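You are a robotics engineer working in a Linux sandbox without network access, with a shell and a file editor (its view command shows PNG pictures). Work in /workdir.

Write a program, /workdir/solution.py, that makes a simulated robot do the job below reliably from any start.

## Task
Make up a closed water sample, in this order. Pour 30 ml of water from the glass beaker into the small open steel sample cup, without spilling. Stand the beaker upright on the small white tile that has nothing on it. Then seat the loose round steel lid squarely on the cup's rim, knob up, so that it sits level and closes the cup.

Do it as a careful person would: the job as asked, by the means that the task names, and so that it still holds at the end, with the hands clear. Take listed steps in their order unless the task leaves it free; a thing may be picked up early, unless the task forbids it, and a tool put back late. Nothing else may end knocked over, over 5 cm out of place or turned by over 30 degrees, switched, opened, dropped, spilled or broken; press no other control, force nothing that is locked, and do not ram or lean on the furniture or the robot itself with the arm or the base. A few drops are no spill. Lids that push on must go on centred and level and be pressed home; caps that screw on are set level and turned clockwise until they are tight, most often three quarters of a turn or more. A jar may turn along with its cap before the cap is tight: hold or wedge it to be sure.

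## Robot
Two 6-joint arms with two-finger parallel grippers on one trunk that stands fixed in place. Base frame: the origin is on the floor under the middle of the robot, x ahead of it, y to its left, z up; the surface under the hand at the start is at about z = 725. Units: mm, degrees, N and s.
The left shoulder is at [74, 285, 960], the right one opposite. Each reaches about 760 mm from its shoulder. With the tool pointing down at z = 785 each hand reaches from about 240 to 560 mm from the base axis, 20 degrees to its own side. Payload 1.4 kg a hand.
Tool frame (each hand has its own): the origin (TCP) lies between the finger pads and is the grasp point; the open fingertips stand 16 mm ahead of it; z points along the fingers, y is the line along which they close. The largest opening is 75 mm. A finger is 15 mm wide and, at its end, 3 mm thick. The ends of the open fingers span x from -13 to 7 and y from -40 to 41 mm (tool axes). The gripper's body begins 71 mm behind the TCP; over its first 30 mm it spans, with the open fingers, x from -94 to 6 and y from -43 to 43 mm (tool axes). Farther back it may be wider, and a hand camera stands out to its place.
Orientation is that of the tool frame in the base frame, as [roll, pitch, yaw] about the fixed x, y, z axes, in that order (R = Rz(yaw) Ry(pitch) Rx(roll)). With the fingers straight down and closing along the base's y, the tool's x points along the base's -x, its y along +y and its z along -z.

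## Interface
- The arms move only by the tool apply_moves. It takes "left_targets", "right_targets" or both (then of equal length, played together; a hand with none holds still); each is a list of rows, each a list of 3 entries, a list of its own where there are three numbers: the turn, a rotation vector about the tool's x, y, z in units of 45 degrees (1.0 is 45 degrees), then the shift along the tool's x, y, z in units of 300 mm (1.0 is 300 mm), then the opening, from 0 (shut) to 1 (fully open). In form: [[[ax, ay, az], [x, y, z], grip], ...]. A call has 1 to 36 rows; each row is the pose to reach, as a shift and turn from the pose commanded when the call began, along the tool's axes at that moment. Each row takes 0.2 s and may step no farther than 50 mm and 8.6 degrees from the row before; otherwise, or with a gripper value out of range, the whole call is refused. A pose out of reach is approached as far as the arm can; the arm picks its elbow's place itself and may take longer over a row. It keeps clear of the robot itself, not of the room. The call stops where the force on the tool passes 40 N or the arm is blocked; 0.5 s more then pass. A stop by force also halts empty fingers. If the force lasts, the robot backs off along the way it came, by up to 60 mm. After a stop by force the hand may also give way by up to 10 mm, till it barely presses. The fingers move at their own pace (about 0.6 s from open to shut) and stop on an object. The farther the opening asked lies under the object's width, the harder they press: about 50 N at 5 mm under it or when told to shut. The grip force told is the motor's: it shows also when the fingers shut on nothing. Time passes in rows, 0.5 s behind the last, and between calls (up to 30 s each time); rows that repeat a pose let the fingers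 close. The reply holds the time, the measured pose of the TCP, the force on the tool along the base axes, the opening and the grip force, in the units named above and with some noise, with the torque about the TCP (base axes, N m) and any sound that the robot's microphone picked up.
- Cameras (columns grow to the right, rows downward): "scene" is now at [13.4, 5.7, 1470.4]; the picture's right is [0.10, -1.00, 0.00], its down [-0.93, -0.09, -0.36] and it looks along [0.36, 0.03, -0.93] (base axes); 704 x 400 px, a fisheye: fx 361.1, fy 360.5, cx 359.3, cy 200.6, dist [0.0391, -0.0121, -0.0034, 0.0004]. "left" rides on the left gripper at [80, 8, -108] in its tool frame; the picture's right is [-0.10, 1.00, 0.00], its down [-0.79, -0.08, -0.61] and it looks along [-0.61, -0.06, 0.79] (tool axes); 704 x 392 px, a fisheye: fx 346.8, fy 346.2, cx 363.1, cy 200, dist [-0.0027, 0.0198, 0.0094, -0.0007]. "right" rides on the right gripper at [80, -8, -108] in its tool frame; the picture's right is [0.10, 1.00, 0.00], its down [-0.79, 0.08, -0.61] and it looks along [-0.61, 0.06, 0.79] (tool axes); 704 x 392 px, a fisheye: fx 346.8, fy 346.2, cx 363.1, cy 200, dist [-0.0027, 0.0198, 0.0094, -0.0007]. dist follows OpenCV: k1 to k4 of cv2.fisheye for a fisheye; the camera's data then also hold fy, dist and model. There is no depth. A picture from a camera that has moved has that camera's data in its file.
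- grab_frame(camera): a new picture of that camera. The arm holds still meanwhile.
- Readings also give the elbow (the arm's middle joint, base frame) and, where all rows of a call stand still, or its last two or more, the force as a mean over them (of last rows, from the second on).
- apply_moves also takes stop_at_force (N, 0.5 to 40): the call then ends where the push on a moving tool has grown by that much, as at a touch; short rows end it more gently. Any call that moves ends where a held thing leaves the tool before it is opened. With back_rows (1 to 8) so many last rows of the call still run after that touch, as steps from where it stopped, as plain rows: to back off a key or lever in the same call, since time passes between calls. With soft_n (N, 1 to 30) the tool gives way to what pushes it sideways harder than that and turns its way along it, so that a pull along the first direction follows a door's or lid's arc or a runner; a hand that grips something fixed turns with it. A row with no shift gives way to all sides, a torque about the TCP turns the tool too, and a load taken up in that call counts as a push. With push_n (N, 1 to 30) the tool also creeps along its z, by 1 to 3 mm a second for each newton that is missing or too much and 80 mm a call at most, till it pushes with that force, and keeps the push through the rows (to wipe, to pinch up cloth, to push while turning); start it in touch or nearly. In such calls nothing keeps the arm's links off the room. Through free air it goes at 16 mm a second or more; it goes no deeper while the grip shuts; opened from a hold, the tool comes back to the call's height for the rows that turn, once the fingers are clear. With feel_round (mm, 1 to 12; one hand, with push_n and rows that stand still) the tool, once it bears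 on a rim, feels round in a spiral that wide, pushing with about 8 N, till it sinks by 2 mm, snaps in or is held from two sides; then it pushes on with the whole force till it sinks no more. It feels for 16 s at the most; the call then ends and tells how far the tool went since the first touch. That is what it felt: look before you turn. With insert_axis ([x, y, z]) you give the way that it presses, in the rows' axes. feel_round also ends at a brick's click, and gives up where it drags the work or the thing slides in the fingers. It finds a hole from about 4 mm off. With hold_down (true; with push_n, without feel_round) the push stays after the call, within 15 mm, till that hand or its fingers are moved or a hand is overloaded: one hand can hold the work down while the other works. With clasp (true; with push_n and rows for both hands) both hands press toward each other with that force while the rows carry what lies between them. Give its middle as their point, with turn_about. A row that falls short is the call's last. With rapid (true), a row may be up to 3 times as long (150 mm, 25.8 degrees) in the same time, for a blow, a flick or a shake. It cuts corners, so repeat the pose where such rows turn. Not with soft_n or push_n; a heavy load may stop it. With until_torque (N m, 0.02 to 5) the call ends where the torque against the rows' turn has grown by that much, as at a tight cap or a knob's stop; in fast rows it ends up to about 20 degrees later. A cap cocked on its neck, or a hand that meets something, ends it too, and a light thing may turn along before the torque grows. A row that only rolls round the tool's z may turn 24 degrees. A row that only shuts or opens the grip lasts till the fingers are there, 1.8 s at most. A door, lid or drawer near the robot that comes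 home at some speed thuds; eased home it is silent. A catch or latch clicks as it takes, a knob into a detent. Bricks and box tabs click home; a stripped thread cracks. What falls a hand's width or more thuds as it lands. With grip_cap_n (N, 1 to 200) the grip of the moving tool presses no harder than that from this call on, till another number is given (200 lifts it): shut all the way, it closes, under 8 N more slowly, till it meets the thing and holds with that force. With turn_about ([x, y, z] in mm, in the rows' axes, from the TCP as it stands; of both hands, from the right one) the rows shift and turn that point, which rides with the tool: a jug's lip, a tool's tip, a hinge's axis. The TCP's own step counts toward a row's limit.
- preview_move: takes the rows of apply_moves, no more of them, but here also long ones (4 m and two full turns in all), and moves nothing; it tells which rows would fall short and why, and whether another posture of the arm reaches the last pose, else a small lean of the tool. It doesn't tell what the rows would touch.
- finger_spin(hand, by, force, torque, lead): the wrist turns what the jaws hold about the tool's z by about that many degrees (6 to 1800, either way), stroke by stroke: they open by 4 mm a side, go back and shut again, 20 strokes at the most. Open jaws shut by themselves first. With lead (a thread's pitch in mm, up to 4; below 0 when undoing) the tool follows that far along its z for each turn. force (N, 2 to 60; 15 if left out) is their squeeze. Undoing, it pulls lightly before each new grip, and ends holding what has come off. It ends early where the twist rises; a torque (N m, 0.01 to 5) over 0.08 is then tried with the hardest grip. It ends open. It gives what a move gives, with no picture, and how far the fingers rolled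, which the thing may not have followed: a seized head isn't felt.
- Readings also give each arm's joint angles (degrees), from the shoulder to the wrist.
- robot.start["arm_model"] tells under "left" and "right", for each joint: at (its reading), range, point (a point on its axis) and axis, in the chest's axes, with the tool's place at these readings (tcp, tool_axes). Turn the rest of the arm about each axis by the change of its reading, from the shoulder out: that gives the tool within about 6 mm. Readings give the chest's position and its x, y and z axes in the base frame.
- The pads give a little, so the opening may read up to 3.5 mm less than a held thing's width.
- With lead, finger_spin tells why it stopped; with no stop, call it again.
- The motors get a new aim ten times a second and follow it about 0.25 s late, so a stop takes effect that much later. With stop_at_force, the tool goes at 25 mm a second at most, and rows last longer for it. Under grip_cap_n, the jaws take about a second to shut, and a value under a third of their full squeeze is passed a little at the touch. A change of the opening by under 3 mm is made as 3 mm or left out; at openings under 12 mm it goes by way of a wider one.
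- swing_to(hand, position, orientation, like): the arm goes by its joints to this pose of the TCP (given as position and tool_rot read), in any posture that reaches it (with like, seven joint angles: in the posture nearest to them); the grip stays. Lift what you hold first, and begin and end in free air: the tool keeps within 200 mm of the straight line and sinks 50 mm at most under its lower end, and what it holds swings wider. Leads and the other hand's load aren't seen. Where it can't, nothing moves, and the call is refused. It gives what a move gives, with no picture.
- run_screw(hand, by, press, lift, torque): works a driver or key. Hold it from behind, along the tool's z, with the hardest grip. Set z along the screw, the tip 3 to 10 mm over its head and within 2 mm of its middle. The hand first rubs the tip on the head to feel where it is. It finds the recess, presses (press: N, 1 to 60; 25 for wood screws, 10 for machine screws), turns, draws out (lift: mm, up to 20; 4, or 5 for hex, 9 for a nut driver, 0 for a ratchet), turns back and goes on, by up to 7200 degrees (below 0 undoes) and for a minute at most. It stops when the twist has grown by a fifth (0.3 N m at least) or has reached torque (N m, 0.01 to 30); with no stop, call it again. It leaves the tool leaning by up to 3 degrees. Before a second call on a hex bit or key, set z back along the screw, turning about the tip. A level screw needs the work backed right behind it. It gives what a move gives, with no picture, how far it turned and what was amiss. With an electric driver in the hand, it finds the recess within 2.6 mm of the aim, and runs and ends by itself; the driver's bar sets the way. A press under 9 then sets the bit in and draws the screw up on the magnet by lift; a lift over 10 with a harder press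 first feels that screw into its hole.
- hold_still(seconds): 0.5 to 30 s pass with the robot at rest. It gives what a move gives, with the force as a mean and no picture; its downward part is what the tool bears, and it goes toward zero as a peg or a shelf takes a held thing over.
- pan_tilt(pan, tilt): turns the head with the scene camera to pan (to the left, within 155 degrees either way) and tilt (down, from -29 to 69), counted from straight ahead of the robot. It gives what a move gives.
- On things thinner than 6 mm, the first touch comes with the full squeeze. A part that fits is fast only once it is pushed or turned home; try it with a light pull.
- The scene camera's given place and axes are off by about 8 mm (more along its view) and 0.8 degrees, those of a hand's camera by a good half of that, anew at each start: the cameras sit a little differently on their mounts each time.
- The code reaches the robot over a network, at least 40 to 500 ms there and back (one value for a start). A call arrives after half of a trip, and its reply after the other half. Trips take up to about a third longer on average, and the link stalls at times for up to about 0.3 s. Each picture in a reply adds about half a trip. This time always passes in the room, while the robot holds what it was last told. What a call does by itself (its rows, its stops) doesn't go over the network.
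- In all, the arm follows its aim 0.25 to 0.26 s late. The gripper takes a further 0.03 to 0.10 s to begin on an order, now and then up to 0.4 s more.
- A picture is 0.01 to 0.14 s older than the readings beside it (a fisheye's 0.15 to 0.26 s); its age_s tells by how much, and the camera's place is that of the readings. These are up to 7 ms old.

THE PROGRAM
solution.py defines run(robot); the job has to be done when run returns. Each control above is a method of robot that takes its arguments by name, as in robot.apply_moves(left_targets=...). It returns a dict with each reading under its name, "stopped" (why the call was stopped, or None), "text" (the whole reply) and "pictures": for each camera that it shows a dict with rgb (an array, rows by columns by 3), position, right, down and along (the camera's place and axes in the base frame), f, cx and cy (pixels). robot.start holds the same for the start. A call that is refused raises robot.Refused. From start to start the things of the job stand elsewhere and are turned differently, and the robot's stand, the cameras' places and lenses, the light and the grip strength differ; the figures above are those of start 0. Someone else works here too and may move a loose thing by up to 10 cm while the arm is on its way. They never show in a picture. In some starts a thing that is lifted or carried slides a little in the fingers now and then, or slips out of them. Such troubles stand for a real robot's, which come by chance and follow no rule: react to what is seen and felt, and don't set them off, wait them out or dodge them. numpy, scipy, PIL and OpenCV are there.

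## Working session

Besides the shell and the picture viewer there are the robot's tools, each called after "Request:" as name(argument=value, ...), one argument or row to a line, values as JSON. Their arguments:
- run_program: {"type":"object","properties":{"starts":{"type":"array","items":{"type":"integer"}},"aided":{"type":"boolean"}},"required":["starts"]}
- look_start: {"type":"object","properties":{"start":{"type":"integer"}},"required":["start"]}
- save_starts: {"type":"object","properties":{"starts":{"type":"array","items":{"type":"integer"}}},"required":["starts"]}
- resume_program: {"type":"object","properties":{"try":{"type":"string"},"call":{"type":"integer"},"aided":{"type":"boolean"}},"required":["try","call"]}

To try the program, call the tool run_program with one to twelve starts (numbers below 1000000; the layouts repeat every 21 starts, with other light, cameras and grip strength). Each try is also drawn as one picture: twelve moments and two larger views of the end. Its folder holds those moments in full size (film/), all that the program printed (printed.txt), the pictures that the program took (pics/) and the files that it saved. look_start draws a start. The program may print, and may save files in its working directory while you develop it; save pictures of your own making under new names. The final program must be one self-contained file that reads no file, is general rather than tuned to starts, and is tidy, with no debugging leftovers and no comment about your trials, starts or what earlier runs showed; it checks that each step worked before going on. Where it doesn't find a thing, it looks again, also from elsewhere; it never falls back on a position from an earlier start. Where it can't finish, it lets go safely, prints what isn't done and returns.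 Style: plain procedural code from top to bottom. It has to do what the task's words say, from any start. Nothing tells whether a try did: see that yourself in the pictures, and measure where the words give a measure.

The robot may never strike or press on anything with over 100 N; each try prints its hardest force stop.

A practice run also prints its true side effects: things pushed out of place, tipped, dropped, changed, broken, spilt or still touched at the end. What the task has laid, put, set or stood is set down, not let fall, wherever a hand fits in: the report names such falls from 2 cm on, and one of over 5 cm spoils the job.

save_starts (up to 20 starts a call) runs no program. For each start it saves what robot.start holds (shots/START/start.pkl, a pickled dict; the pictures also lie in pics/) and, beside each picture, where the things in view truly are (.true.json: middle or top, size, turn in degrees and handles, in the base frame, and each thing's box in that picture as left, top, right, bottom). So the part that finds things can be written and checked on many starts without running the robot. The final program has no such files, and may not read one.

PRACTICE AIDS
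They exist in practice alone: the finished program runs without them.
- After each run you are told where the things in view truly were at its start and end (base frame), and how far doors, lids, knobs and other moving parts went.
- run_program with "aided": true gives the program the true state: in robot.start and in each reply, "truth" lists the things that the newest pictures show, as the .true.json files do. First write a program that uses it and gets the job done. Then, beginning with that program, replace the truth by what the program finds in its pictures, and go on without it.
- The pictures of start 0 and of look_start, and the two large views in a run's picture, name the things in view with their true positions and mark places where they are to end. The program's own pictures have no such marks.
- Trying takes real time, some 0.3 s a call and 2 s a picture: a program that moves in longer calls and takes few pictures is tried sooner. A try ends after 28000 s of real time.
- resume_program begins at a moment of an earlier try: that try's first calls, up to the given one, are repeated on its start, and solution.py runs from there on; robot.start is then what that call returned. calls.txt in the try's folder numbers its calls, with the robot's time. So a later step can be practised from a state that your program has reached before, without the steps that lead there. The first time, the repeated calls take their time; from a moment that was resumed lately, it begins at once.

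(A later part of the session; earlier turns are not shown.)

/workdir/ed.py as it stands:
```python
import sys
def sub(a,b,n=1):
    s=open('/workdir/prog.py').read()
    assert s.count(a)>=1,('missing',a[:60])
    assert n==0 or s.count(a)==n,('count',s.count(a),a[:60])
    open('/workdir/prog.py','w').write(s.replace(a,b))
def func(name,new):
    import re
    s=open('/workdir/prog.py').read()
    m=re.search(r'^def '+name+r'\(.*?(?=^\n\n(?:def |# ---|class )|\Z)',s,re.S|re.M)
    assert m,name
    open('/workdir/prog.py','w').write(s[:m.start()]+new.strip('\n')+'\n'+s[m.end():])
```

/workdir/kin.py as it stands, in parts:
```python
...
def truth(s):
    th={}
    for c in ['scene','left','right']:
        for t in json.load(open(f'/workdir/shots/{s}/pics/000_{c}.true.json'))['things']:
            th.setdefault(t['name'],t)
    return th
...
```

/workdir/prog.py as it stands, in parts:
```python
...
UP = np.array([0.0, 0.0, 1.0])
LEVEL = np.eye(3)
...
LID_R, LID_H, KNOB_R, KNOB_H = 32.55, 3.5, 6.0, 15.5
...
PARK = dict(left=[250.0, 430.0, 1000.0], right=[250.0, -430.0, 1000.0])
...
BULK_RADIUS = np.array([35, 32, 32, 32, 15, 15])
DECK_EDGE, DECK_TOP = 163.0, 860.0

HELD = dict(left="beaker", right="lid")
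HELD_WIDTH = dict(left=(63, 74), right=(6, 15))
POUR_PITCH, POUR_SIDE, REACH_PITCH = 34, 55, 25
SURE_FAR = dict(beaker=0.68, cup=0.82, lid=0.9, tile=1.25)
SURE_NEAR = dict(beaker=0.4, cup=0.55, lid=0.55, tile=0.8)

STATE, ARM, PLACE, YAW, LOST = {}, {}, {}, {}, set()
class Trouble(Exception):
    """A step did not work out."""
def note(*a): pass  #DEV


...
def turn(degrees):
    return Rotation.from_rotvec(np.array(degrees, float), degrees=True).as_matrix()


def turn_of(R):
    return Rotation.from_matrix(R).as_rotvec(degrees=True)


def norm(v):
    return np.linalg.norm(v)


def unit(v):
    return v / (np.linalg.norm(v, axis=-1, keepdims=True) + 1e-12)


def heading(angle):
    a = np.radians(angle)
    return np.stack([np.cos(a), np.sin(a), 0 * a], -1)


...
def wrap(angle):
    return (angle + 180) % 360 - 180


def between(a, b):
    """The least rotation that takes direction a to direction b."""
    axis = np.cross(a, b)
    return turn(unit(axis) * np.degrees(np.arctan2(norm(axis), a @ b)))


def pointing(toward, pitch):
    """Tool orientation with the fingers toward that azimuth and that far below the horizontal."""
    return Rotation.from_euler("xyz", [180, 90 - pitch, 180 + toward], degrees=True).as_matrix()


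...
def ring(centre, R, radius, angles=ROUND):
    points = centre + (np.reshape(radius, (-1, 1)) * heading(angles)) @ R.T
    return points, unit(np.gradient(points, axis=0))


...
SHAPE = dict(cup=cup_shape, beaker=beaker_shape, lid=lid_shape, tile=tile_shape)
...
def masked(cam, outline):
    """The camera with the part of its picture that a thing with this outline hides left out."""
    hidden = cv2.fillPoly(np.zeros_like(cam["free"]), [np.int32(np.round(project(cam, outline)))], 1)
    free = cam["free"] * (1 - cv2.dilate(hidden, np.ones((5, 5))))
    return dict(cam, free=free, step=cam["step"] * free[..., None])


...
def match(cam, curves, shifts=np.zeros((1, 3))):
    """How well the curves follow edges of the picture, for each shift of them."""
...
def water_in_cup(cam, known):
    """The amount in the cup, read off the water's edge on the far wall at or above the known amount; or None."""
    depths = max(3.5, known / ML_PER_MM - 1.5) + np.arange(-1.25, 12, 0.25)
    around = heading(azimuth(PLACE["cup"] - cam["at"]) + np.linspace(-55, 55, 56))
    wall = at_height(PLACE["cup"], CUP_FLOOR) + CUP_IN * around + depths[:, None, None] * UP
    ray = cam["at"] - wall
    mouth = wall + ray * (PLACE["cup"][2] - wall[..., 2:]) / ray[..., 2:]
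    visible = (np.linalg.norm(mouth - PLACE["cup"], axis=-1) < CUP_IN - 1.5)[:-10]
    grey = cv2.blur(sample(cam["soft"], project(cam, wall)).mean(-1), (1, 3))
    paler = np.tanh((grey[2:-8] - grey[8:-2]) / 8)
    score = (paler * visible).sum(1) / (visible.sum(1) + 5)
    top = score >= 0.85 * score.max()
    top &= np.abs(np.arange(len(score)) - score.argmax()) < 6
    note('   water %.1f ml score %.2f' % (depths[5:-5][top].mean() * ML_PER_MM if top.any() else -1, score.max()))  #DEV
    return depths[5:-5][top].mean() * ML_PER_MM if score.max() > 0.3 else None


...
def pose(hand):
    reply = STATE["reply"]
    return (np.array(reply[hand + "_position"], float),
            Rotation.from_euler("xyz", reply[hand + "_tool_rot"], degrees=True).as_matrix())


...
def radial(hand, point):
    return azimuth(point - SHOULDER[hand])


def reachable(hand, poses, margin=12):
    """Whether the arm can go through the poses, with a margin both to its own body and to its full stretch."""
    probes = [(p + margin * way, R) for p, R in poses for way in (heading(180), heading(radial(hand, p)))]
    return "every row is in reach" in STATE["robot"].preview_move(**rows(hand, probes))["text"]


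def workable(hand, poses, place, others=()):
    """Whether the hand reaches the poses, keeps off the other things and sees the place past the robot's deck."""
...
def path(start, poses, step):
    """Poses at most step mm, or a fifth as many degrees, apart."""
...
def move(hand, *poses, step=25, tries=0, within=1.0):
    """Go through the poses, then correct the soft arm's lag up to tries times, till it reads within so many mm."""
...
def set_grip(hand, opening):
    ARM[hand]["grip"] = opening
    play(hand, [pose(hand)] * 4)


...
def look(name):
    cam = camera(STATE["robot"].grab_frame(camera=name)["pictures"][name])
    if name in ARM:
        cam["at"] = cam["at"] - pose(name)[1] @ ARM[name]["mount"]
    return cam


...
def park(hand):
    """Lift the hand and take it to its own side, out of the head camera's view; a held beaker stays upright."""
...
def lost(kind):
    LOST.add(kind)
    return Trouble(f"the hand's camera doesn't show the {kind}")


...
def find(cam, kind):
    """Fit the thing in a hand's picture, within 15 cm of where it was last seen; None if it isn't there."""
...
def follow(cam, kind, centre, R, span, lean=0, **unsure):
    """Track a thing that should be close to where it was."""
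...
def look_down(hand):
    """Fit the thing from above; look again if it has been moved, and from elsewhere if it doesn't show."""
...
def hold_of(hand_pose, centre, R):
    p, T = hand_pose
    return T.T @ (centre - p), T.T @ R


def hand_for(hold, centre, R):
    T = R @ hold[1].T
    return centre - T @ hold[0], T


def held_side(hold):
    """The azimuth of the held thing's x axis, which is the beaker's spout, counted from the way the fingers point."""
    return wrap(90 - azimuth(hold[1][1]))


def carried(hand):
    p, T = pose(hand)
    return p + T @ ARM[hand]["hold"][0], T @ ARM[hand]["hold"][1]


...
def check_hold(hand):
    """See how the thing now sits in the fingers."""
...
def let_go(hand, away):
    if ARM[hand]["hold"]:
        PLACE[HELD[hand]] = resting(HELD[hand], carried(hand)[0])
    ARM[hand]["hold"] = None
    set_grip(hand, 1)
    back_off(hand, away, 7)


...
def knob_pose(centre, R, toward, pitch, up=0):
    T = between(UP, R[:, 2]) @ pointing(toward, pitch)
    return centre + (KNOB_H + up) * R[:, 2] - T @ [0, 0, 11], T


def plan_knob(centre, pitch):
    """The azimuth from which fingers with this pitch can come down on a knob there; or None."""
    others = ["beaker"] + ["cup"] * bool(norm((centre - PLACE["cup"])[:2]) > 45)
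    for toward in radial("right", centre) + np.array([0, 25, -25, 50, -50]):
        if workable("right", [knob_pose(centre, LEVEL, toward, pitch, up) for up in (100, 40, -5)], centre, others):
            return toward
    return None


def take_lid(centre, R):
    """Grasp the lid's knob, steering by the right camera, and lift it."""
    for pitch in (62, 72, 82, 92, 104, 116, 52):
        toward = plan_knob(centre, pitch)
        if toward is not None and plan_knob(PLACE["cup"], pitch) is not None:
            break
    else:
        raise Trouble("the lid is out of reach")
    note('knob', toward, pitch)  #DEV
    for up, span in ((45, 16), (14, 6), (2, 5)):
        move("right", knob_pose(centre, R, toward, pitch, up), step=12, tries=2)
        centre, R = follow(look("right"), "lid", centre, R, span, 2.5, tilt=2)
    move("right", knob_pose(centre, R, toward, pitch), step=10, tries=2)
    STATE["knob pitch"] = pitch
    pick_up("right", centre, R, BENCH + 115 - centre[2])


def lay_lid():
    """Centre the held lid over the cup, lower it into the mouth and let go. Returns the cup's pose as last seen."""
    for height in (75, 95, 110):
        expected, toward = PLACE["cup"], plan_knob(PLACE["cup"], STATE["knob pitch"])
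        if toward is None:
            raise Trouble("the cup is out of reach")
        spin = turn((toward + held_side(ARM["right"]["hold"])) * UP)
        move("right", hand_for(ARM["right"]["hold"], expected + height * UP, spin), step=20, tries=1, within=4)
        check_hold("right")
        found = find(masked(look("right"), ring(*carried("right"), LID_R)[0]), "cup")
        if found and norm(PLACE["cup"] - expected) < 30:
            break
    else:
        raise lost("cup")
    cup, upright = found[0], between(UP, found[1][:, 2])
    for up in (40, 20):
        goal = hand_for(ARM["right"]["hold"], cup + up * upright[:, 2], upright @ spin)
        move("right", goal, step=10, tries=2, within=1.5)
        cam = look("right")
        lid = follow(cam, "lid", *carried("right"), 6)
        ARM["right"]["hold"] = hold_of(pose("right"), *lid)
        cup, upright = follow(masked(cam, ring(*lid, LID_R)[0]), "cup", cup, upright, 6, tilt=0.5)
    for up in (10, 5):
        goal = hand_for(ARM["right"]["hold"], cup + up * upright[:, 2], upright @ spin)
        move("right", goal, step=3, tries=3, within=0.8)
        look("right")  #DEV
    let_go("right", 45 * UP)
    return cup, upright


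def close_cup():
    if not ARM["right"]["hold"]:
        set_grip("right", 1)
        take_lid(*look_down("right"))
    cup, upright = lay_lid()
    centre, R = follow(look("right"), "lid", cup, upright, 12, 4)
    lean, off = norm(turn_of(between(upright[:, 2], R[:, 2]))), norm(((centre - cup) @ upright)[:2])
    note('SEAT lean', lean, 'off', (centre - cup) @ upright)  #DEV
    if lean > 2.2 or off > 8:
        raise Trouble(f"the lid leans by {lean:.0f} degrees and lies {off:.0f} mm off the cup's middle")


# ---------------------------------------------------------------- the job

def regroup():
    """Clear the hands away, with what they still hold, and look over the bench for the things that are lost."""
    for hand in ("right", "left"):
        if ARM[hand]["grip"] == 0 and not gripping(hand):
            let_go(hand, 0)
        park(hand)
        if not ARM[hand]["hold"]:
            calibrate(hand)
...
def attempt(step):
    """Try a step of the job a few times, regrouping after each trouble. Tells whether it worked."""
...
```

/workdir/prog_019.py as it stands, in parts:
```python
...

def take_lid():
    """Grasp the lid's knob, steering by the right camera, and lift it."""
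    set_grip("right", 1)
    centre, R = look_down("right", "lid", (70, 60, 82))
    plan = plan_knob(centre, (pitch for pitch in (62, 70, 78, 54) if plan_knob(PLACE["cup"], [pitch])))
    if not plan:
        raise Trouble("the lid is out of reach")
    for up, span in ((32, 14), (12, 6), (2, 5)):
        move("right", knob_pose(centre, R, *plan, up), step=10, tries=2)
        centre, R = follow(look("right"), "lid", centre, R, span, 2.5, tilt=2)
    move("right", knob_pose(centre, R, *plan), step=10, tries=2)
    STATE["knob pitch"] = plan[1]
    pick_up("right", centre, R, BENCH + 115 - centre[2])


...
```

View /workdir/view/s1.png

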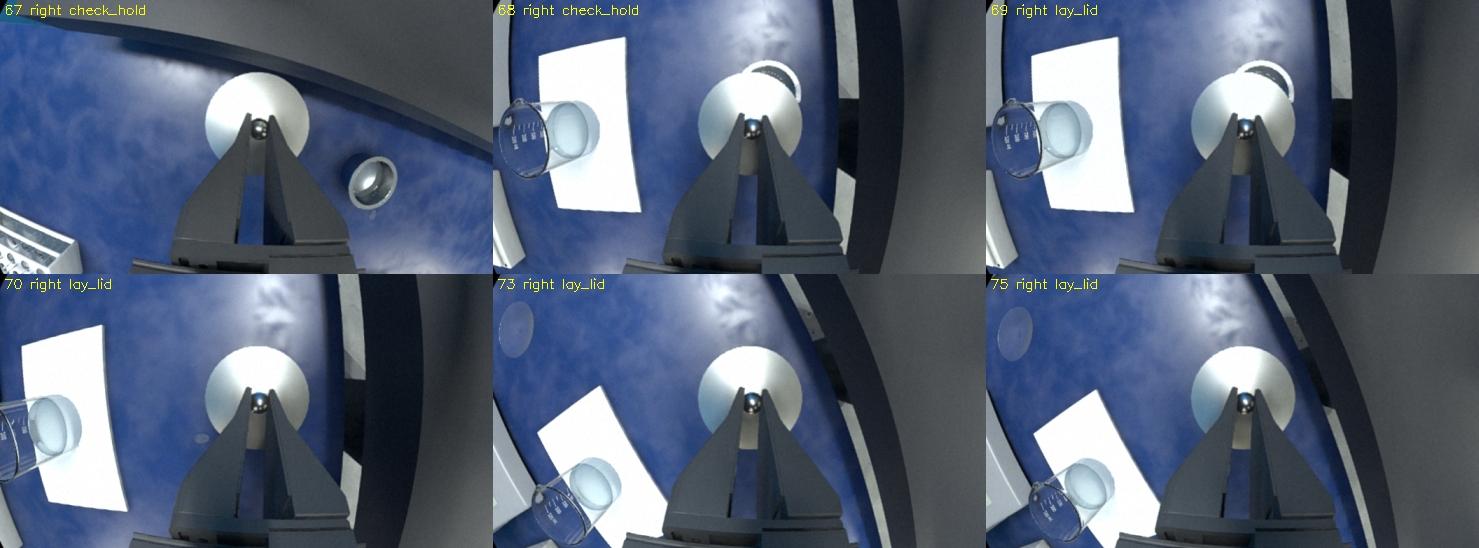

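View /workdir/view/s.png

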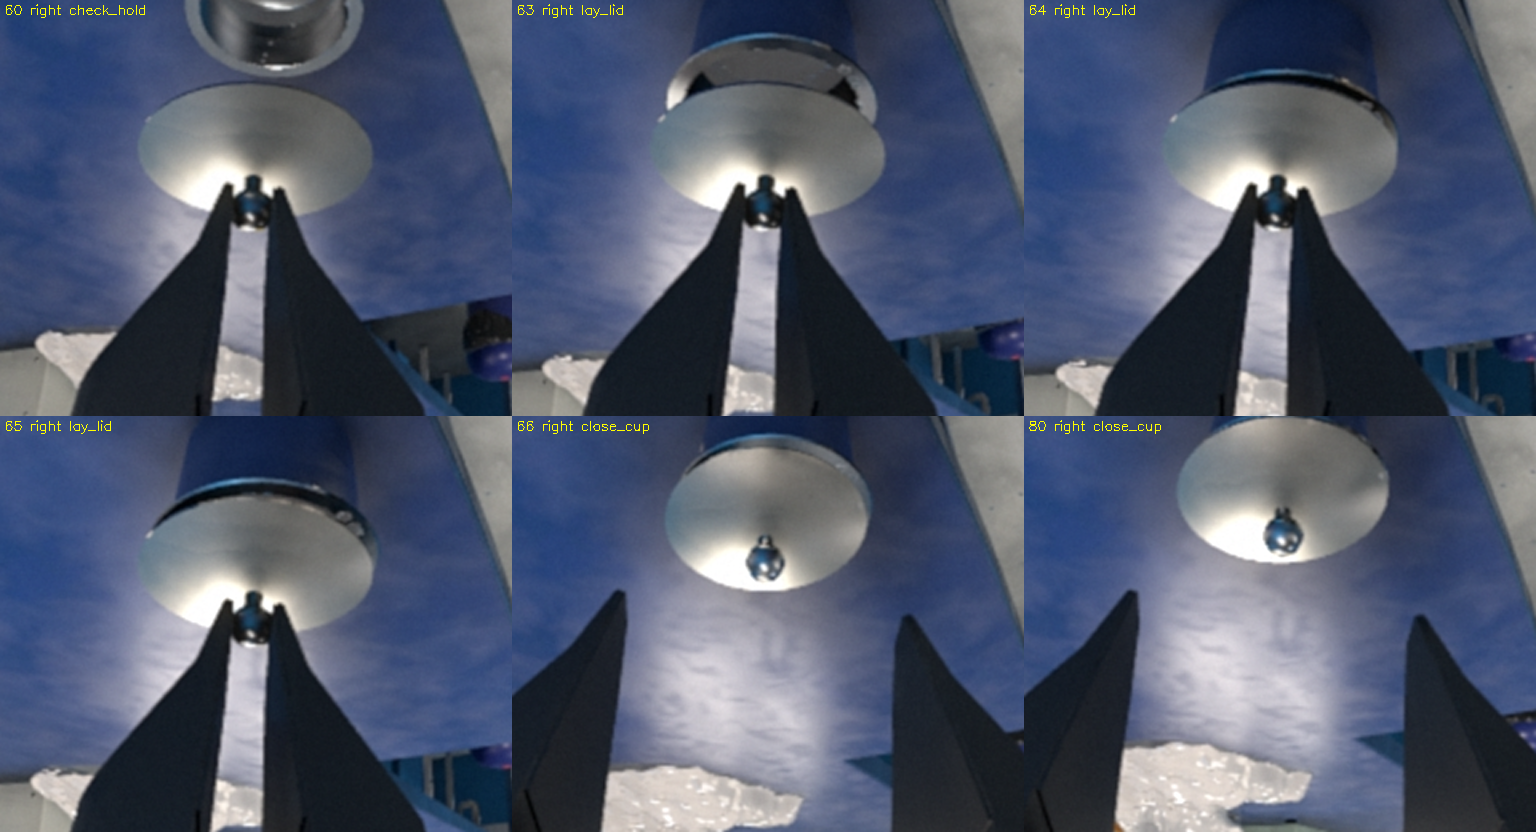

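```bash
cd /workdir; for s in 15 14 1; do echo == $s; grep -E 'TILT|RESULT|   water' runs/027_start$s/notes.txt | awk '/water/{w=$2" "$5; next} {print $0, "| w", w}' | tail -22 | cut -c1-120; done; cat exp_pour3.py | head -40
```

```text
== 15
TILT 51.0 poured 0.0 lip off [-1.2  0.1  0.6] [-0.8 -0.5 -0.5] | w 19.5 0.06
TILT 52.5 poured 0.0 lip off [-1.  -0.6  1.1] [-0.4 -0.2 -0.3] | w 22.1 0.04
TILT 54.0 poured 0.0 lip off [-0.4  0.8 -0.4] [ 0.  -0.3 -0.5] | w 26.1 0.02
TILT 55.5 poured 0.0 lip off [ 0.2 -0.2  0.4] [-0.6  0.  -0.2] | w 29.0 0.06
TILT 57.0 poured 0.0 lip off [-0.6  0.7  0.1] [-0.2 -0.4 -0.3] | w 28.2 0.07
TILT 58.5 poured 0.0 lip off [0.4 1.  0.4] [ 0.4 -0.1  0.2] | w 29.5 0.05
TILT 60.0 poured 0.0 lip off [0.1 1.8 0.3] [ 0.3 -0.   0.1] | w 28.7 0.05
TILT 61.5 poured 0.0 lip off [0.8 1.5 0.9] [ 0.1  0.  -0.1] | w 29.5 0.03
TILT 63.0 poured 0.0 lip off [ 0.5 -0.   1.4] [-0.2  0.2  0.6] | w 27.4 0.09
TILT 64.5 poured 0.0 lip off [-0.  -0.5  0.9] [-0.2  0.2  0.4] | w 27.9 0.09
TILT 66.0 poured 0.0 lip off [ 0.7 -0.4  0.9] [-0.2  0.   0. ] | w 7.4 0.17
TILT 67.5 poured 14.8 lip off [0.6 0.2 1.9] [-0.4 -0.2 -0.3] | w 14.8 0.88
RESULT 19.2 | w 19.2 0.78
TILT 64.5 poured 19.2 lip off [3.1 1.8 6. ] [-1.7  1.2  0.3] | w 19.2 0.75
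TILT 65.2 poured 19.5 lip off [2.1 1.6 4.3] [-0.8  1.1  1. ] | w 19.5 0.77
TILT 65.9 poured 19.5 lip off [1.1 0.7 2.9] [-0.7  0.5  0.4] | w 19.5 0.79
TILT 66.7 poured 19.2 lip off [1.  1.  1.6] [-0.6  0.8 -0.1] | w 19.2 0.80
TILT 67.4 poured 19.8 lip off [ 0.3 -0.1  1. ] [-0.7  0.5 -0.2] | w 19.8 0.77
TILT 68.0 poured 19.5 lip off [ 0.5 -0.2  1.4] [-0.7  0.3 -0. ] | w 19.5 0.74
TILT 68.7 poured 23.7 lip off [1.1 0.9 1.4] [-0.6  0.1  0.2] | w 23.7 0.70
TILT 68.7 poured 28.7 lip off [1.  0.7 1.1] [-0.2 -0.1  0.2] | w 28.7 0.82
RESULT 30.0 | w 30.0 0.82
== 14
TILT 49.5 poured 0.0 lip off [ 1.2 -0.3  0.9] [ 0.1  0.1 -0.1] | w 27.1 0.15
TILT 51.0 poured 0.0 lip off [-0.5 -0.3  0.1] [ 0.2 -0.2  0.1] | w 27.7 0.28
TILT 52.5 poured 0.0 lip off [0.7 0.6 0.4] [-0.4  0.   0.3] | w 27.1 0.13
TILT 54.0 poured 0.0 lip off [-0.   0.2 -1. ] [-0.3 -0.   0.1] | w 28.5 0.15
TILT 55.5 poured 0.0 lip off [-1.4  0.5 -0.5] [-0.2  0.   0.2] | w 27.9 0.15
TILT 57.0 poured 0.0 lip off [-0.3  2.  -0.8] [-0.1  0.3 -0. ] | w 28.7 0.18
TILT 58.5 poured 0.0 lip off [-0.1  1.  -0.6] [ 0.2  0.2 -0.1] | w 28.2 0.15
TILT 60.0 poured 0.0 lip off [-0.6 -0.8  0.6] [ 0.  -0.  -0.1] | w 26.6 0.11
TILT 61.5 poured 0.0 lip off [-1.   0.6 -0.9] [ 0.2  0.4 -0.1] | w 29.2 0.15
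TILT 63.0 poured 0.0 lip off [ 0.9 -0.6 -0.3] [ 0.   0.1 -0. ] | w 29.5 0.02
TILT 64.5 poured 8.4 lip off [ 1.1 -1.2  0.7] [-0.3  0.1 -0.1] | w 8.4 0.83
TILT 64.5 poured 13.7 lip off [-0.  -1.1 -0.5] [ 0.  -0.2  0.1] | w 13.7 0.79
TILT 64.5 poured 16.9 lip off [ 0.  -1.2 -0.3] [ 0.1 -0.3 -0. ] | w 16.9 0.81
TILT 64.8 poured 18.4 lip off [ 0.1 -0.9 -0.4] [ 0.1 -0.2  0.1] | w 18.4 0.84
TILT 65.3 poured 19.0 lip off [ 0.4 -0.8  0.7] [-0.2 -0.2  0.2] | w 19.0 0.84
TILT 65.9 poured 20.5 lip off [ 0.7 -0.7  1.1] [-0.2  0.  -0.1] | w 20.5 0.88
TILT 66.3 poured 23.2 lip off [ 0.8 -0.8  1.7] [-0.4  0.2  0. ] | w 23.2 0.88
TILT 66.3 poured 24.5 lip off [ 0.6 -0.3  1.2] [-0.2  0.2  0.1] | w 24.5 0.87
TILT 66.4 poured 25.3 lip off [ 0.6 -0.2  1.2] [-0.3  0.3  0.1] | w 25.3 0.75
TILT 66.7 poured 25.0 lip off [ 0.9 -1.1  1.4] [-0.4 -0.2 -0.2] | w 25.0 0.84
TILT 67.1 poured 28.5 lip off [ 0.1 -0.6  1.5] [-0.4 -0.2 -0. ] | w 28.5 0.72
RESULT 32.4 | w 32.4 0.81
== 1
TILT 63.5 poured 25.6 lip off [-0.1  0.9 -1. ] [-0.2  0.   0.1] | w 25.6 0.77
TILT 63.9 poured 25.8 lip off [-0.6  0.3 -0.6] [ 0.   0.1 -0.3] | w 25.8 0.77
TILT 64.2 poured 27.7 lip off [-0.6  0.4 -0.3] [-0.1  0.  -0.2] | w 27.7 0.79
RESULT 27.9 | w 27.9 0.77
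TILT 61.2 poured 27.7 lip off [4.6 2.4 9.8] [-1.4  0.2 -0. ] | w 27.7 0.81
TILT 61.2 poured 27.9 lip off [2.9 2.  4.1] [-0.7  0.1  0.2] | w 27.9 0.80
TILT 61.3 poured 27.9 lip off [2.1 0.5 3.4] [-0.8  0.1 -0.2] | w 27.9 0.78
TILT 61.6 poured 27.7 lip off [ 1.3 -0.   2.3] [-0.6  0.  -0.1] | w 27.7 0.79
TILT 61.8 poured 27.7 lip off [1.7 0.7 2.3] [-0.5 -0.  -0.2] | w 27.7 0.78
TILT 62.0 poured 27.9 lip off [ 0.4 -0.2  0.8] [-0.1 -0.1  0. ] | w 27.9 0.77
TILT 62.2 poured 27.9 lip off [ 0.4 -0.1  0.7] [-0.3  0.   0. ] | w 27.9 0.77
TILT 62.4 poured 27.9 lip off [ 0.4  0.3 -0.7] [-0.1  0.1  0.1] | w 27.9 0.78
TILT 62.7 poured 28.2 lip off [ 0.5  0.4 -0.5] [-0.1  0.1 -0.2] | w 28.2 0.79
TILT 62.8 poured 27.9 lip off [ 0.8 -1.2  0.7] [-0.1 -0.6 -0.1] | w 27.9 0.79
TILT 63.0 poured 27.7 lip off [ 0.9 -1.   0.8] [-0.3 -0.5 -0.1] | w 27.7 0.78
TILT 63.3 poured 27.9 lip off [ 0.7 -0.6  0.5] [-0.2 -0.5  0. ] | w 27.9 0.77
TILT 63.5 poured 27.7 lip off [ 0.7 -0.5  0.5] [-0.3 -0.4  0. ] | w 27.7 0.80
TILT 63.7 poured 27.7 lip off [ 0.3 -0.5  0.3] [-0.2 -0.2 -0.3] | w 27.7 0.80
TILT 63.9 poured 27.9 lip off [0.6 0.2 0.4] [-0.2 -0.2 -0.1] | w 27.9 0.78
TILT 64.1 poured 26.9 lip off [ 0.4 -0.1  0.5] [-0.3 -0.1 -0.2] | w 26.9 0.54
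TILT 64.4 poured 28.5 lip off [-0.1 -0.6  0.7] [-0.3 -0.1 -0.2] | w 28.5 0.82
RESULT 29.2 | w 29.2 0.79
import sys; sys.path.insert(0,'/workdir')
import numpy as np, prog, kin
from prog import *
np.set_printoptions(precision=0,suppress=True,linewidth=170)
def run(robot):
    STATE.update(robot=robot, reply=robot.start, poured=0)
    for hand in PARK: ARM[hand] = {"grip": 1, "hold": None, "mount": np.zeros(3), "mount quality": 0}
    park("right"); park("left")
    c=np.array([400,100,820.]); 
    def txt(ps): return robot.preview_move(**rows('left',ps))["text"]
    def ok(ps): return "every row is in reach" in txt(ps)
    f=open('out.txt','w')
    cup=np.array([241,-90,766.]); PLACE['cup']=cup
    print('f offsets',list(range(-95,30,15)),file=f)
    for pitch in (25,34,48):
      for side in (-90,-70,-55,-35,-15,5,25,45,65,90):
        ARM['left']['hold']=hold_of(grasp_pose(c,LEVEL,0,pitch),c,turn(side*UP))
        line=f'p{pitch} side {side:4d}:'
        for off in range(-95,30,15):
            tw=radial('left',cup)+off+side
            poses=[hand_for(ARM['left']['hold'],*pour_pose(tw,*st)) for st in ((20,25),(40,25),(55,0),(72,0))]
            poses.insert(0,(poses[0][0]+[80,0,30],poses[0][1]))
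            m='  .'
            for k in (10,20,30,40,50):
                if not ok([(p+k*heading(180),R) for p,R in poses]): break
                m='%3d'%k
            cc,R=pour_pose(tw,72); x=ring(cc-95*R[:,2],R,34)[0][:,0].min()
            line+=m+('!' if x<175 and m!='  .' else ' ')
        print(line,file=f,flush=True)
    R=pointing(-90,90)
    for z in (760,790,820,850,880,910,940):
        lo,hi=60,300
        while hi-lo>4:
            x=(lo+hi)/2
            if ok([(np.array([330,0,z]),pointing(0,90)),(np.array([x,0,z]),pointing(0,90))]): hi=x
            else: lo=x
        print(z,hi,file=f,flush=True)
```

```bash
cd /workdir; cat > t_w.py <<'E'
import glob,re,numpy as np
for d in sorted(glob.glob('runs/0[12][0-9]_*/notes.txt')):
    L=open(d).read().split('\n'); emp=[];full=[];w=None
    for l in L:
        m=re.match(r'   water (\S+) ml score (\S+)',l)
        if m: w=(float(m[1]),float(m[2]))
        m=re.match(r'TILT (\S+) poured (\S+)',l)
        if m and w:
            (emp if float(m[2])==0 else full).append(w+(float(m[1]),)); w=None
    if emp and full:
        emp.sort(key=lambda x:-x[1]); f=sorted(full,key=lambda x:x[1])
        print(d[5:-10].ljust(12),'empty top',[(a,b) for a,b,c in emp[:2]],'first',full[0][:2],'full low',[(a,b) for a,b,c in f[:3]],'med',np.median([x[1] for x in full]))
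E
python3 t_w.py
```

```text
018_start3   empty top [(22.7, 0.23), (22.9, 0.09)] first (7.9, 0.76) full low [(21.9, 0.6), (14.2, 0.61), (18.2, 0.75)] med 0.795
019_start15  empty top [(25.3, 0.27), (29.0, 0.14)] first (10.8, 0.58) full low [(10.8, 0.58), (24.5, 0.68), (13.7, 0.7)] med 0.8
019_start2   empty top [(26.6, 0.14), (28.7, 0.12)] first (7.9, 0.48) full low [(7.9, 0.48), (15.8, 0.71), (14.2, 0.78)] med 0.845
019_start9   empty top [(27.1, 0.01), (-1.0, -0.02)] first (7.6, 0.51) full low [(20.0, 0.47), (7.9, 0.5), (7.6, 0.51)] med 0.53
021_start12  empty top [(25.0, 0.12), (24.0, 0.05)] first (12.9, 0.47) full low [(12.9, 0.47), (24.2, 0.47), (17.1, 0.56)] med 0.625
021_start2   empty top [(7.4, 0.4), (29.2, 0.11)] first (9.0, 0.72) full low [(26.3, 0.57), (14.5, 0.62), (9.0, 0.72)] med 0.8
021_start5   empty top [(7.6, 0.11), (20.5, 0.09)] first (8.2, 0.74) full low [(28.2, 0.59), (16.1, 0.69), (26.6, 0.69)] med 0.74
022_start11  empty top [(28.2, 0.17), (28.7, 0.14)] first (9.5, 0.59) full low [(9.5, 0.59), (15.5, 0.74), (12.9, 0.81)] med 0.83
022_start12  empty top [(27.9, 0.04), (29.5, 0.03)] first (11.3, 0.59) full low [(11.3, 0.59), (25.0, 0.63), (12.6, 0.68)] med 0.68
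022_start16  empty top [(22.4, 0.12), (22.4, 0.08)] first (7.6, 0.68) full low [(9.0, 0.65), (7.6, 0.68), (15.3, 0.84)] med 0.87
022_start8   empty top [(28.7, 0.1), (26.3, 0.06)] first (7.6, 0.62) full low [(15.3, 0.47), (28.5, 0.55), (7.6, 0.62)] med 0.685
022_start9   empty top [(25.3, 0.04), (25.3, 0.02)] first (7.4, 0.58) full low [(25.6, 0.44), (26.6, 0.45), (29.2, 0.52)] med 0.58
027_start1   empty top [(27.7, 0.18), (27.9, 0.17)] first (7.9, 0.76) full low [(26.9, 0.54), (7.9, 0.76), (23.7, 0.77)] med 0.78
027_start12  empty top [(29.5, 0.05), (22.1, 0.05)] first (9.0, 0.73) full low [(23.7, 0.28), (20.3, 0.49), (23.8, 0.55)] med 0.66
027_start14  empty top [(27.7, 0.28), (28.2, 0.27)] first (8.4, 0.83) full low [(28.5, 0.72), (25.3, 0.75), (13.7, 0.79)] med 0.84
027_start15  empty top [(28.2, 0.22), (7.4, 0.17)] first (14.8, 0.88) full low [(23.7, 0.7), (19.5, 0.74), (19.2, 0.75)] med 0.77
027_start17  empty top [(21.3, 0.14), (20.0, 0.13)] first (11.9, 0.84) full low [(15.3, 0.52), (26.3, 0.83), (26.3, 0.83)] med 0.84
027_start20  empty top [(22.7, 0.16), (26.6, 0.15)] first (12.1, 0.78) full low [(26.1, 0.72), (12.1, 0.78), (12.4, 0.79)] med 0.825
```

```bash
cd /workdir; cat > exp_lid.py <<'E'
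import sys; sys.path.insert(0,'/workdir')
import numpy as np, prog
from prog import *
np.set_printoptions(precision=0,suppress=True,linewidth=170)
def run(robot):
    STATE.update(robot=robot, reply=robot.start, poured=0)
    for hand in PARK: ARM[hand] = {"grip": 1, "hold": None, "mount": np.zeros(3), "mount quality": 0}
    park("right"); park("left")
    f=open('out.txt','w')
    offs=list(range(-125,151,25))
    PLACE['beaker']=np.array([2000,0,820.]); PLACE['cup']=np.array([2000,0,766.])
    print('offs',offs,file=f)
    for name,c in (('lid15',[206,-237,729]),('cup15',[241,-90,769.5]),('cup16',[275,-70,769.5]),('lid',[260,-240,729]),('lid',[200,-150,729]),('lid',[200,-330,729]),('cup',[352,78,769.5]),('cup',[470,60,769.5])):
        c=np.array(c,float); print(name,c,'radial',round(radial('right',c)),file=f)
        for pitch in (52,62,72,82,92):
            line=f'  p{pitch}:'
            for off in offs:
                ps=[knob_pose(c,LEVEL,radial('right',c)+off,pitch,up) for up in (100,40,-5)]
                line+='   '+('W' if workable('right',ps,c) else 'r' if reachable('right',ps) else '.')
            print(line,file=f,flush=True)
E
cp exp_lid.py solution.py
```

```text
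(no output)
```

Request:
run_program(
  starts=[15],
  aided=true,
)

```text
start 15: the program ran to its end; ended at 84 s after 731 calls; force stops 0; side effects: none; picture: runs/028_start15/film.png
truly, at the start (base frame, mm): lab beaker middle [343.0, 171.0, 772.0], turned 158.0 degrees; steel sample cup middle [241.0, -90.0, 746.0], turned 66.0 degrees; small white tile middle [463.0, -61.0, 728.0], turned -90.0 degrees; flat cup lid middle [206.0, -237.0, 737.0], turned 76.0 degrees; sixth sample cup rim top [241.0, -90.0, 766.0], turned -49.0 degrees; watch glass middle [490.0, -310.0, 730.0], turned -90.0 degrees; test tube middle [465.0, -462.0, 804.0], turned 161.0 degrees; test tube middle [466.0, -493.0, 804.0], turned 161.0 degrees; test tube middle [500.0, -491.0, 804.0], turned 147.0 degrees; test tube middle [468.0, -523.0, 804.0], turned 161.0 degrees
truly, at the end (base frame, mm): lab beaker middle [343.0, 171.0, 772.0], turned 158.0 degrees; steel sample cup middle [241.0, -90.0, 746.0], turned 66.0 degrees; small white tile middle [463.0, -61.0, 728.0], turned -90.0 degrees; flat cup lid middle [206.0, -237.0, 737.0], turned 76.0 degrees; sixth sample cup rim top [241.0, -90.0, 766.0], turned -49.0 degrees; test tube middle [465.0, -462.0, 804.0], turned 161.0 degrees; test tube middle [466.0, -493.0, 804.0], turned 161.0 degrees; test tube middle [468.0, -523.0, 804.0], turned 161.0 degrees; test tube middle [500.0, -491.0, 804.0], turned 147.0 degrees; test tube middle [475.0, -583.0, 804.0], turned 110.0 degrees; test tube middle [506.0, -551.0, 804.0], turned 111.0 degrees; test tube rack middle [490.0, -540.0, 762.0], turned -87.0 degrees; test tube middle [507.0, -611.0, 804.0], turned 147.0 degrees; watch glass middle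 [490.0, -310.0, 730.0], turned -90.0 degrees; napkin pack middle [569.0, 373.0, 776.0], turned -81.0 degrees
```

```bash
cd /workdir; cat runs/028_start15/out.txt; python3 - <<'E'
import sys; sys.path.insert(0,'/workdir')
import kin, numpy as np
for s in range(21):
    t=kin.truth(s)
    try:
        print(s,{k:np.round(v['centre'][:2]).astype(int).tolist() for k,v in t.items() if k in('beaker','cup','lid','tile')})
    except Exception as e: print(type(t), list(t)[:5]); break
E
```

```text
offs [-125, -100, -75, -50, -25, 0, 25, 50, 75, 100, 125, 150]
lid15 [ 206. -237.  729.] radial 23
  p52:   .   .   .   .   .   .   .   .   .   .   .   .
  p62:   .   .   .   .   .   .   .   .   .   .   .   .
  p72:   .   .   .   .   .   .   .   .   .   .   .   .
  p82:   .   .   .   .   .   .   .   .   .   .   .   .
  p92:   .   .   .   .   .   .   .   .   .   .   .   .
cup15 [241. -90. 770.] radial 49
  p52:   .   .   .   .   .   .   .   W   W   .   .   .
  p62:   .   .   .   .   .   .   W   W   W   W   .   .
  p72:   .   W   r   r   r   W   W   W   .   .   .   .
  p82:   .   W   r   r   W   W   W   .   .   .   .   .
  p92:   W   W   W   W   W   W   W   .   .   .   .   .
cup16 [275. -70. 770.] radial 47
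  p52:   .   .   .   .   .   .   W   W   W   W   .   .
  p62:   .   .   .   .   .   W   W   W   W   W   .   .
  p72:   .   W   W   W   W   W   W   W   W   W   .   .
  p82:   .   W   W   W   W   W   W   W   W   W   .   .
  p92:   W   W   W   W   W   W   W   W   W   .   W   .
lid [ 260. -240.  729.] radial 17
  p52:   .   .   .   .   .   .   .   W   W   .   .   .
  p62:   .   W   .   .   .   .   .   W   W   W   .   .
  p72:   .   W   W   .   .   .   .   W   W   W   .   .
  p82:   .   W   W   .   .   .   W   W   W   .   .   .
  p92:   W   W   W   W   W   W   W   W   W   .   .   .
lid [ 200. -150.  729.] radial 47
  p52:   .   .   .   .   .   .   .   .   .   .   .   .
  p62:   .   .   .   .   .   .   .   .   .   .   .   .
  p72:   .   .   .   .   .   .   .   .   .   .   .   .
  p82:   .   .   .   .   .   .   .   .   .   .   .   .
  p92:   .   .   .   .   .   .   .   .   .   .   .   .
lid [ 200. -330.  729.] radial -12
  p52:   .   .   .   .   .   .   .   .   .   .   .   .
  p62:   .   .   .   .   .   .   .   .   .   .   .   .
  p72:   .   .   .   .   .   .   .   .   .   .   .   .
  p82:   .   .   .   .   .   .   .   .   .   .   .   .
  p92:   .   .   .   .   .   .   .   .   .   .   .   .
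cup [352.  78. 770.] radial 52
  p52:   .   .   W   W   W   W   W   W   W   .   .   .
  p62:   .   .   W   W   W   W   W   W   W   .   .   .
  p72:   .   .   W   W   W   W   W   W   W   .   .   .
  p82:   .   W   W   W   W   W   W   W   W   W   .   .
  p92:   .   W   .   .   .   .   .   .   .   W   .   .
cup [470.  60. 770.] radial 41
  p52:   .   .   .   W   W   W   W   W   .   .   .   .
  p62:   .   .   .   W   W   W   W   .   .   .   .   .
  p72:   .   .   .   .   .   .   .   .   .   .   .   .
  p82:   .   .   .   .   .   .   .   .   .   .   .   .
  p92:   .   .   .   .   .   .   .   .   .   .   .   .
0 {}
1 {}
2 {}
3 {}
4 {}
5 {}
6 {}
7 {}
8 {}
9 {}
10 {}
11 {}
12 {}
13 {}
14 {}
15 {}
16 {}
17 {}
18 {}
19 {}
20 {}
```

```bash
cd /workdir; cat > /tmp/e.py <<'E'
import sys; sys.path.insert(0,'/workdir')
from ed import *
sub('''DECK_EDGE, DECK_TOP = 163.0, 860.0
''','''NOSE, NOSE_HALF = np.array([-2.4, 0.0, 6.0]), np.array([10.6, 3.5])
DECK_EDGE, DECK_TOP = 163.0, 860.0
''')
sub('''POUR_PITCH, POUR_SIDE, REACH_PITCH = 34, 55, 25
''','''POUR_PITCH, POUR_SIDE, REACH_PITCH = 34, 55, 25
LID_PITCHES, LID_SIDES, BLIND_PITCH = (62, 72, 82, 52, 92, 104, 116), np.array([0, 25, -25, 50, -50, 75]), 85
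''')
sub("radial(\"right\", centre) + np.array([0, 25, -25, 50, -50]):","radial(\"right\", centre) + LID_SIDES:")
sub("for pitch in (62, 72, 82, 92, 104, 116, 52):","for pitch in LID_PITCHES:")
func('lay_lid','''
def lay_lid():
    """Centre the held lid over the cup, lower it to the rim and let go. Returns the cup's pose as last seen."""
    pitch = STATE["knob pitch"]
    for height in (75, 95, 110):
        expected, toward = PLACE["cup"], plan_knob(PLACE["cup"], pitch)
        if toward is None:
            raise Trouble("the cup is out of reach")
        spin = turn((toward + held_side(ARM["right"]["hold"])) * UP)
        above = expected + height * UP + 2 * max(0, pitch - BLIND_PITCH) * heading(toward)
        move("right", hand_for(ARM["right"]["hold"], above, spin), step=20, tries=1, within=4)
        check_hold("right")
        found = find(masked(look("right"), ring(*carried("right"), LID_R)[0]), "cup")
        if found and norm(PLACE["cup"] - expected) < 30:
            break
    else:
        raise lost("cup")
    cup, upright = found[0], between(UP, found[1][:, 2])
    for up in (40, 20):
        goal = hand_for(ARM["right"]["hold"], cup + up * upright[:, 2], upright @ spin)
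        move("right", goal, step=10, tries=2, within=1.5)
        cam = look("right")
        lid = follow(cam, "lid", *carried("right"), 6)
        ARM["right"]["hold"] = hold_of(pose("right"), *lid)
        if pitch < BLIND_PITCH:
            cup, upright = follow(masked(cam, ring(*lid, LID_R)[0]), "cup", cup, upright, 6, tilt=0.5)
    move("right", hand_for(ARM["right"]["hold"], cup + 8.5 * upright[:, 2], upright @ spin), step=3, tries=2)
    look("right")  #DEV
    let_go("right", 45 * UP)
    return cup, upright


def edge_pose(centre, low, T, ahead, up):
    """The pose in which the shut fingertips are that far ahead of touching the lid's edge opposite to its low side."""
    half = T[:, :2] * NOSE_HALF
    return centre + (ahead - LID_R) * low + up * UP - T @ NOSE - half @ unit(low @ half), T


def nudge_lid(centre, R, low, travel):
    """Slide a lid that is caught on the rim toward its low side, so that it drops into the mouth."""
    for T in (pointing(radial("right", centre) + side, pitch) for pitch in LID_PITCHES for side in LID_SIDES):
        poses = [edge_pose(centre, low, T, *stage) for stage in ((-10, 45), (-10, 0), (travel, 0))]
        if workable("right", poses, centre, ["beaker"]):
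            break
    else:
        raise Trouble("the lid's edge is out of reach")
    note('nudge', low, travel, Rotation.from_matrix(T).as_euler('xyz', degrees=True))  #DEV
    viewpoint = pose("right")
    set_grip("right", 0)
    for up, span in ((45, 12), (0, 6)):
        move("right", edge_pose(centre, low, T, -10, up), step=12, tries=1, within=2)
        centre, R = follow(look("right"), "lid", centre, R, span, tilt=2)
    move("right", edge_pose(centre, low, T, travel, 0), step=2)
    look("right")  #DEV
    move("right", edge_pose(centre, low, T, -10, 0), edge_pose(centre, low, T, -10, 55), viewpoint, step=12, tries=1)
''')
func('close_cup','''
def close_cup():
    if not ARM["right"]["hold"]:
        take_lid()
    if STATE["knob pitch"] > BLIND_PITCH:
        lay_lid()
        take_lid()
    cup, upright = lay_lid()
    for extra in (2, 3, 4, None):
        centre, R = follow(look("right"), "lid", cup, upright, 12, 4)
        lean = turn_of(between(upright[:, 2], R[:, 2]))
        off, low = norm(((centre - cup) @ upright)[:2]), unit(np.cross(lean, upright[:, 2]))
        note('SEAT lean', norm(lean), 'off', (centre - cup) @ upright, 'low', low)  #DEV
        if off > 7:
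            raise Trouble(f"the lid lies {off:.0f} mm off the cup's middle")
        if norm(lean) < 2:
            return
        if extra:
            nudge_lid(centre, R, low, max((cup - centre) @ low, 1) + extra)
    raise Trouble(f"the lid leans by {norm(lean):.0f} degrees")
''')
sub('''def take_lid(centre, R):
    """Grasp the lid's knob, steering by the right camera, and lift it."""
''','''def take_lid():
    """Grasp the lid's knob, steering by the right camera, and lift it."""
    set_grip("right", 1)
    centre, R = look_down("right")
''')
sub('''    score = (paler * visible).sum(1) / (visible.sum(1) + 5)
''','''    score = (paler * visible).sum(1) / (visible.sum(1) + 5) - 0.012 * (depths[5:-5] - depths[5])
''')
E
python3 /tmp/e.py; cat > exp_seat.py <<'E'
import sys; sys.path.insert(0,'/workdir')
import wrap, prog
from prog import *
def main(robot):
    STATE.update(robot=robot, reply=robot.start, poured=0, error=(0, LEVEL))
    PLACE.clear(); LOST.update(SHAPE)
    for hand in PARK: ARM[hand] = {"grip": 1, "hold": None, "mount": np.zeros(3), "mount quality": 0}
    for i in range(3):
        print(i, attempt(close_cup))
        park('right')
wrap.MAIN=main
run=wrap.run
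E
cp exp_seat.py solution.py; python3 -c "import prog"
```

```text
(no output)
```

Request:
run_program(
  starts=[15,17,20,9],
  aided=true,
)

```text
start 15: the program crashed; ended at 0 s after 0 calls; force stops 0; side effects: none; picture: runs/029_start15/film.png
truly, at the start (base frame, mm): lab beaker middle [343.0, 171.0, 772.0], turned 158.0 degrees; steel sample cup middle [241.0, -90.0, 746.0], turned 66.0 degrees; small white tile middle [463.0, -61.0, 728.0], turned -90.0 degrees; flat cup lid middle [206.0, -237.0, 737.0], turned 76.0 degrees; sixth sample cup rim top [241.0, -90.0, 766.0], turned -49.0 degrees; watch glass middle [490.0, -310.0, 730.0], turned -90.0 degrees; test tube middle [465.0, -462.0, 804.0], turned 161.0 degrees; test tube middle [466.0, -493.0, 804.0], turned 161.0 degrees; test tube middle [500.0, -491.0, 804.0], turned 147.0 degrees; test tube middle [468.0, -523.0, 804.0], turned 161.0 degrees
truly, at the end (base frame, mm): lab beaker middle [343.0, 171.0, 772.0], turned 158.0 degrees; steel sample cup middle [241.0, -90.0, 746.0], turned 66.0 degrees; small white tile middle [463.0, -61.0, 728.0], turned -90.0 degrees; flat cup lid middle [206.0, -237.0, 737.0], turned 76.0 degrees; sixth sample cup rim top [241.0, -90.0, 766.0], turned -49.0 degrees; watch glass middle [490.0, -310.0, 730.0], turned -90.0 degrees; test tube middle [465.0, -462.0, 804.0], turned 161.0 degrees; test tube middle [466.0, -493.0, 804.0], turned 161.0 degrees; test tube middle [500.0, -491.0, 804.0], turned 147.0 degrees; test tube middle [468.0, -523.0, 804.0], turned 161.0 degrees
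Traceback (most recent call last):
  File "solution.py", line 12, in <module>
    run=wrap.run
        ^^^^^^^^
AttributeError: 'function' object has no attribute 'run'

start 17: the program crashed; ended at 0 s after 0 calls; force stops 0; side effects: none; picture: runs/029_start17/film.png
truly, at the start (base frame, mm): lab beaker middle [438.0, 251.0, 772.0], turned 153.0 degrees; steel sample cup middle [352.0, 78.0, 746.0], turned -31.0 degrees; small white tile middle [638.0, -41.0, 728.0], turned 83.0 degrees; flat cup lid middle [528.0, -245.0, 737.0], turned 156.0 degrees; sixth sample cup rim top [352.0, 78.0, 766.0], turned -146.0 degrees; watch glass middle [640.0, -210.0, 730.0], turned -90.0 degrees; test tube middle [615.0, -363.0, 804.0], turned 161.0 degrees; test tube middle [616.0, -393.0, 804.0], turned 161.0 degrees
truly, at the end (base frame, mm): lab beaker middle [438.0, 251.0, 772.0], turned 153.0 degrees; steel sample cup middle [352.0, 78.0, 746.0], turned -31.0 degrees; small white tile middle [638.0, -41.0, 728.0], turned 83.0 degrees; flat cup lid middle [528.0, -245.0, 737.0], turned 156.0 degrees; sixth sample cup rim top [352.0, 78.0, 766.0], turned -146.0 degrees; watch glass middle [640.0, -210.0, 730.0], turned -90.0 degrees; test tube middle [615.0, -363.0, 804.0], turned 161.0 degrees; test tube middle [616.0, -393.0, 804.0], turned 161.0 degrees
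Traceback (most recent call last):
  File "solution.py", line 12, in <module>
    run=wrap.run
        ^^^^^^^^
AttributeError: 'function' object has no attribute 'run'

start 20: the program crashed; ended at 0 s after 0 calls; force stops 0; side effects: none; picture: runs/029_start20/film.png
truly, at the start (base frame, mm): lab beaker middle [392.0, 169.0, 772.0], turned 28.0 degrees; steel sample cup middle [351.0, 65.0, 746.0], turned -15.0 degrees; small white tile middle [573.0, -59.0, 728.0], turned -101.0 degrees; flat cup lid middle [342.0, -251.0, 737.0], turned 44.0 degrees; sixth sample cup rim top [351.0, 65.0, 766.0], turned -130.0 degrees; watch glass middle [590.0, -310.0, 730.0], turned -90.0 degrees; test tube middle [565.0, -463.0, 804.0], turned 161.0 degrees
truly, at the end (base frame, mm): lab beaker middle [392.0, 169.0, 772.0], turned 28.0 degrees; steel sample cup middle [351.0, 65.0, 746.0], turned -15.0 degrees; small white tile middle [573.0, -59.0, 728.0], turned -101.0 degrees; flat cup lid middle [342.0, -251.0, 737.0], turned 44.0 degrees; sixth sample cup rim top [351.0, 65.0, 766.0], turned -130.0 degrees; watch glass middle [590.0, -310.0, 730.0], turned -90.0 degrees; test tube middle [565.0, -463.0, 804.0], turned 161.0 degrees
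Traceback (most recent call last):
  File "solution.py", line 12, in <module>
    run=wrap.run
        ^^^^^^^^
AttributeError: 'function' object has no attribute 'run'

start 9: the program crashed; ended at 0 s after 0 calls; force stops 0; side effects: none; picture: runs/029_start9/film.png
truly, at the start (base frame, mm): lab beaker middle [369.0, 9.0, 772.0], turned -116.0 degrees; steel sample cup middle [484.0, -182.0, 746.0], turned 123.0 degrees; small white tile middle [613.0, -140.0, 728.0], turned -90.0 degrees; flat cup lid middle [470.0, -282.0, 737.0], turned 0.0 degrees; sixth sample cup rim top [484.0, -182.0, 766.0], turned 8.0 degrees; watch glass middle [590.0, -360.0, 730.0], turned -90.0 degrees; test tube middle [565.0, -513.0, 804.0], turned 161.0 degrees; test tube middle [566.0, -543.0, 804.0], turned 161.0 degrees
truly, at the end (base frame, mm): lab beaker middle [369.0, 9.0, 772.0], turned -116.0 degrees; steel sample cup middle [484.0, -182.0, 746.0], turned 123.0 degrees; small white tile middle [613.0, -140.0, 728.0], turned -90.0 degrees; flat cup lid middle [470.0, -282.0, 737.0], turned 0.0 degrees; sixth sample cup rim top [484.0, -182.0, 766.0], turned 8.0 degrees; watch glass middle [590.0, -360.0, 730.0], turned -90.0 degrees; test tube middle [565.0, -513.0, 804.0], turned 161.0 degrees; test tube middle [566.0, -543.0, 804.0], turned 161.0 degrees
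Traceback (most recent call last):
  File "solution.py", line 12, in <module>
    run=wrap.run
        ^^^^^^^^
AttributeError: 'function' object has no attribute 'run'
```

```bash
cd /workdir; sed -i 's/^import wrap, prog/import wrap as W, prog/; s/^wrap.MAIN/W.MAIN/; s/^run=wrap.run/run=W.run/' exp_seat.py; cp exp_seat.py solution.py; python3 -c "import runpy; print(runpy.run_path('solution.py')['run'])"
```

```text
<function run at 0x7f5c88e9c680>
```

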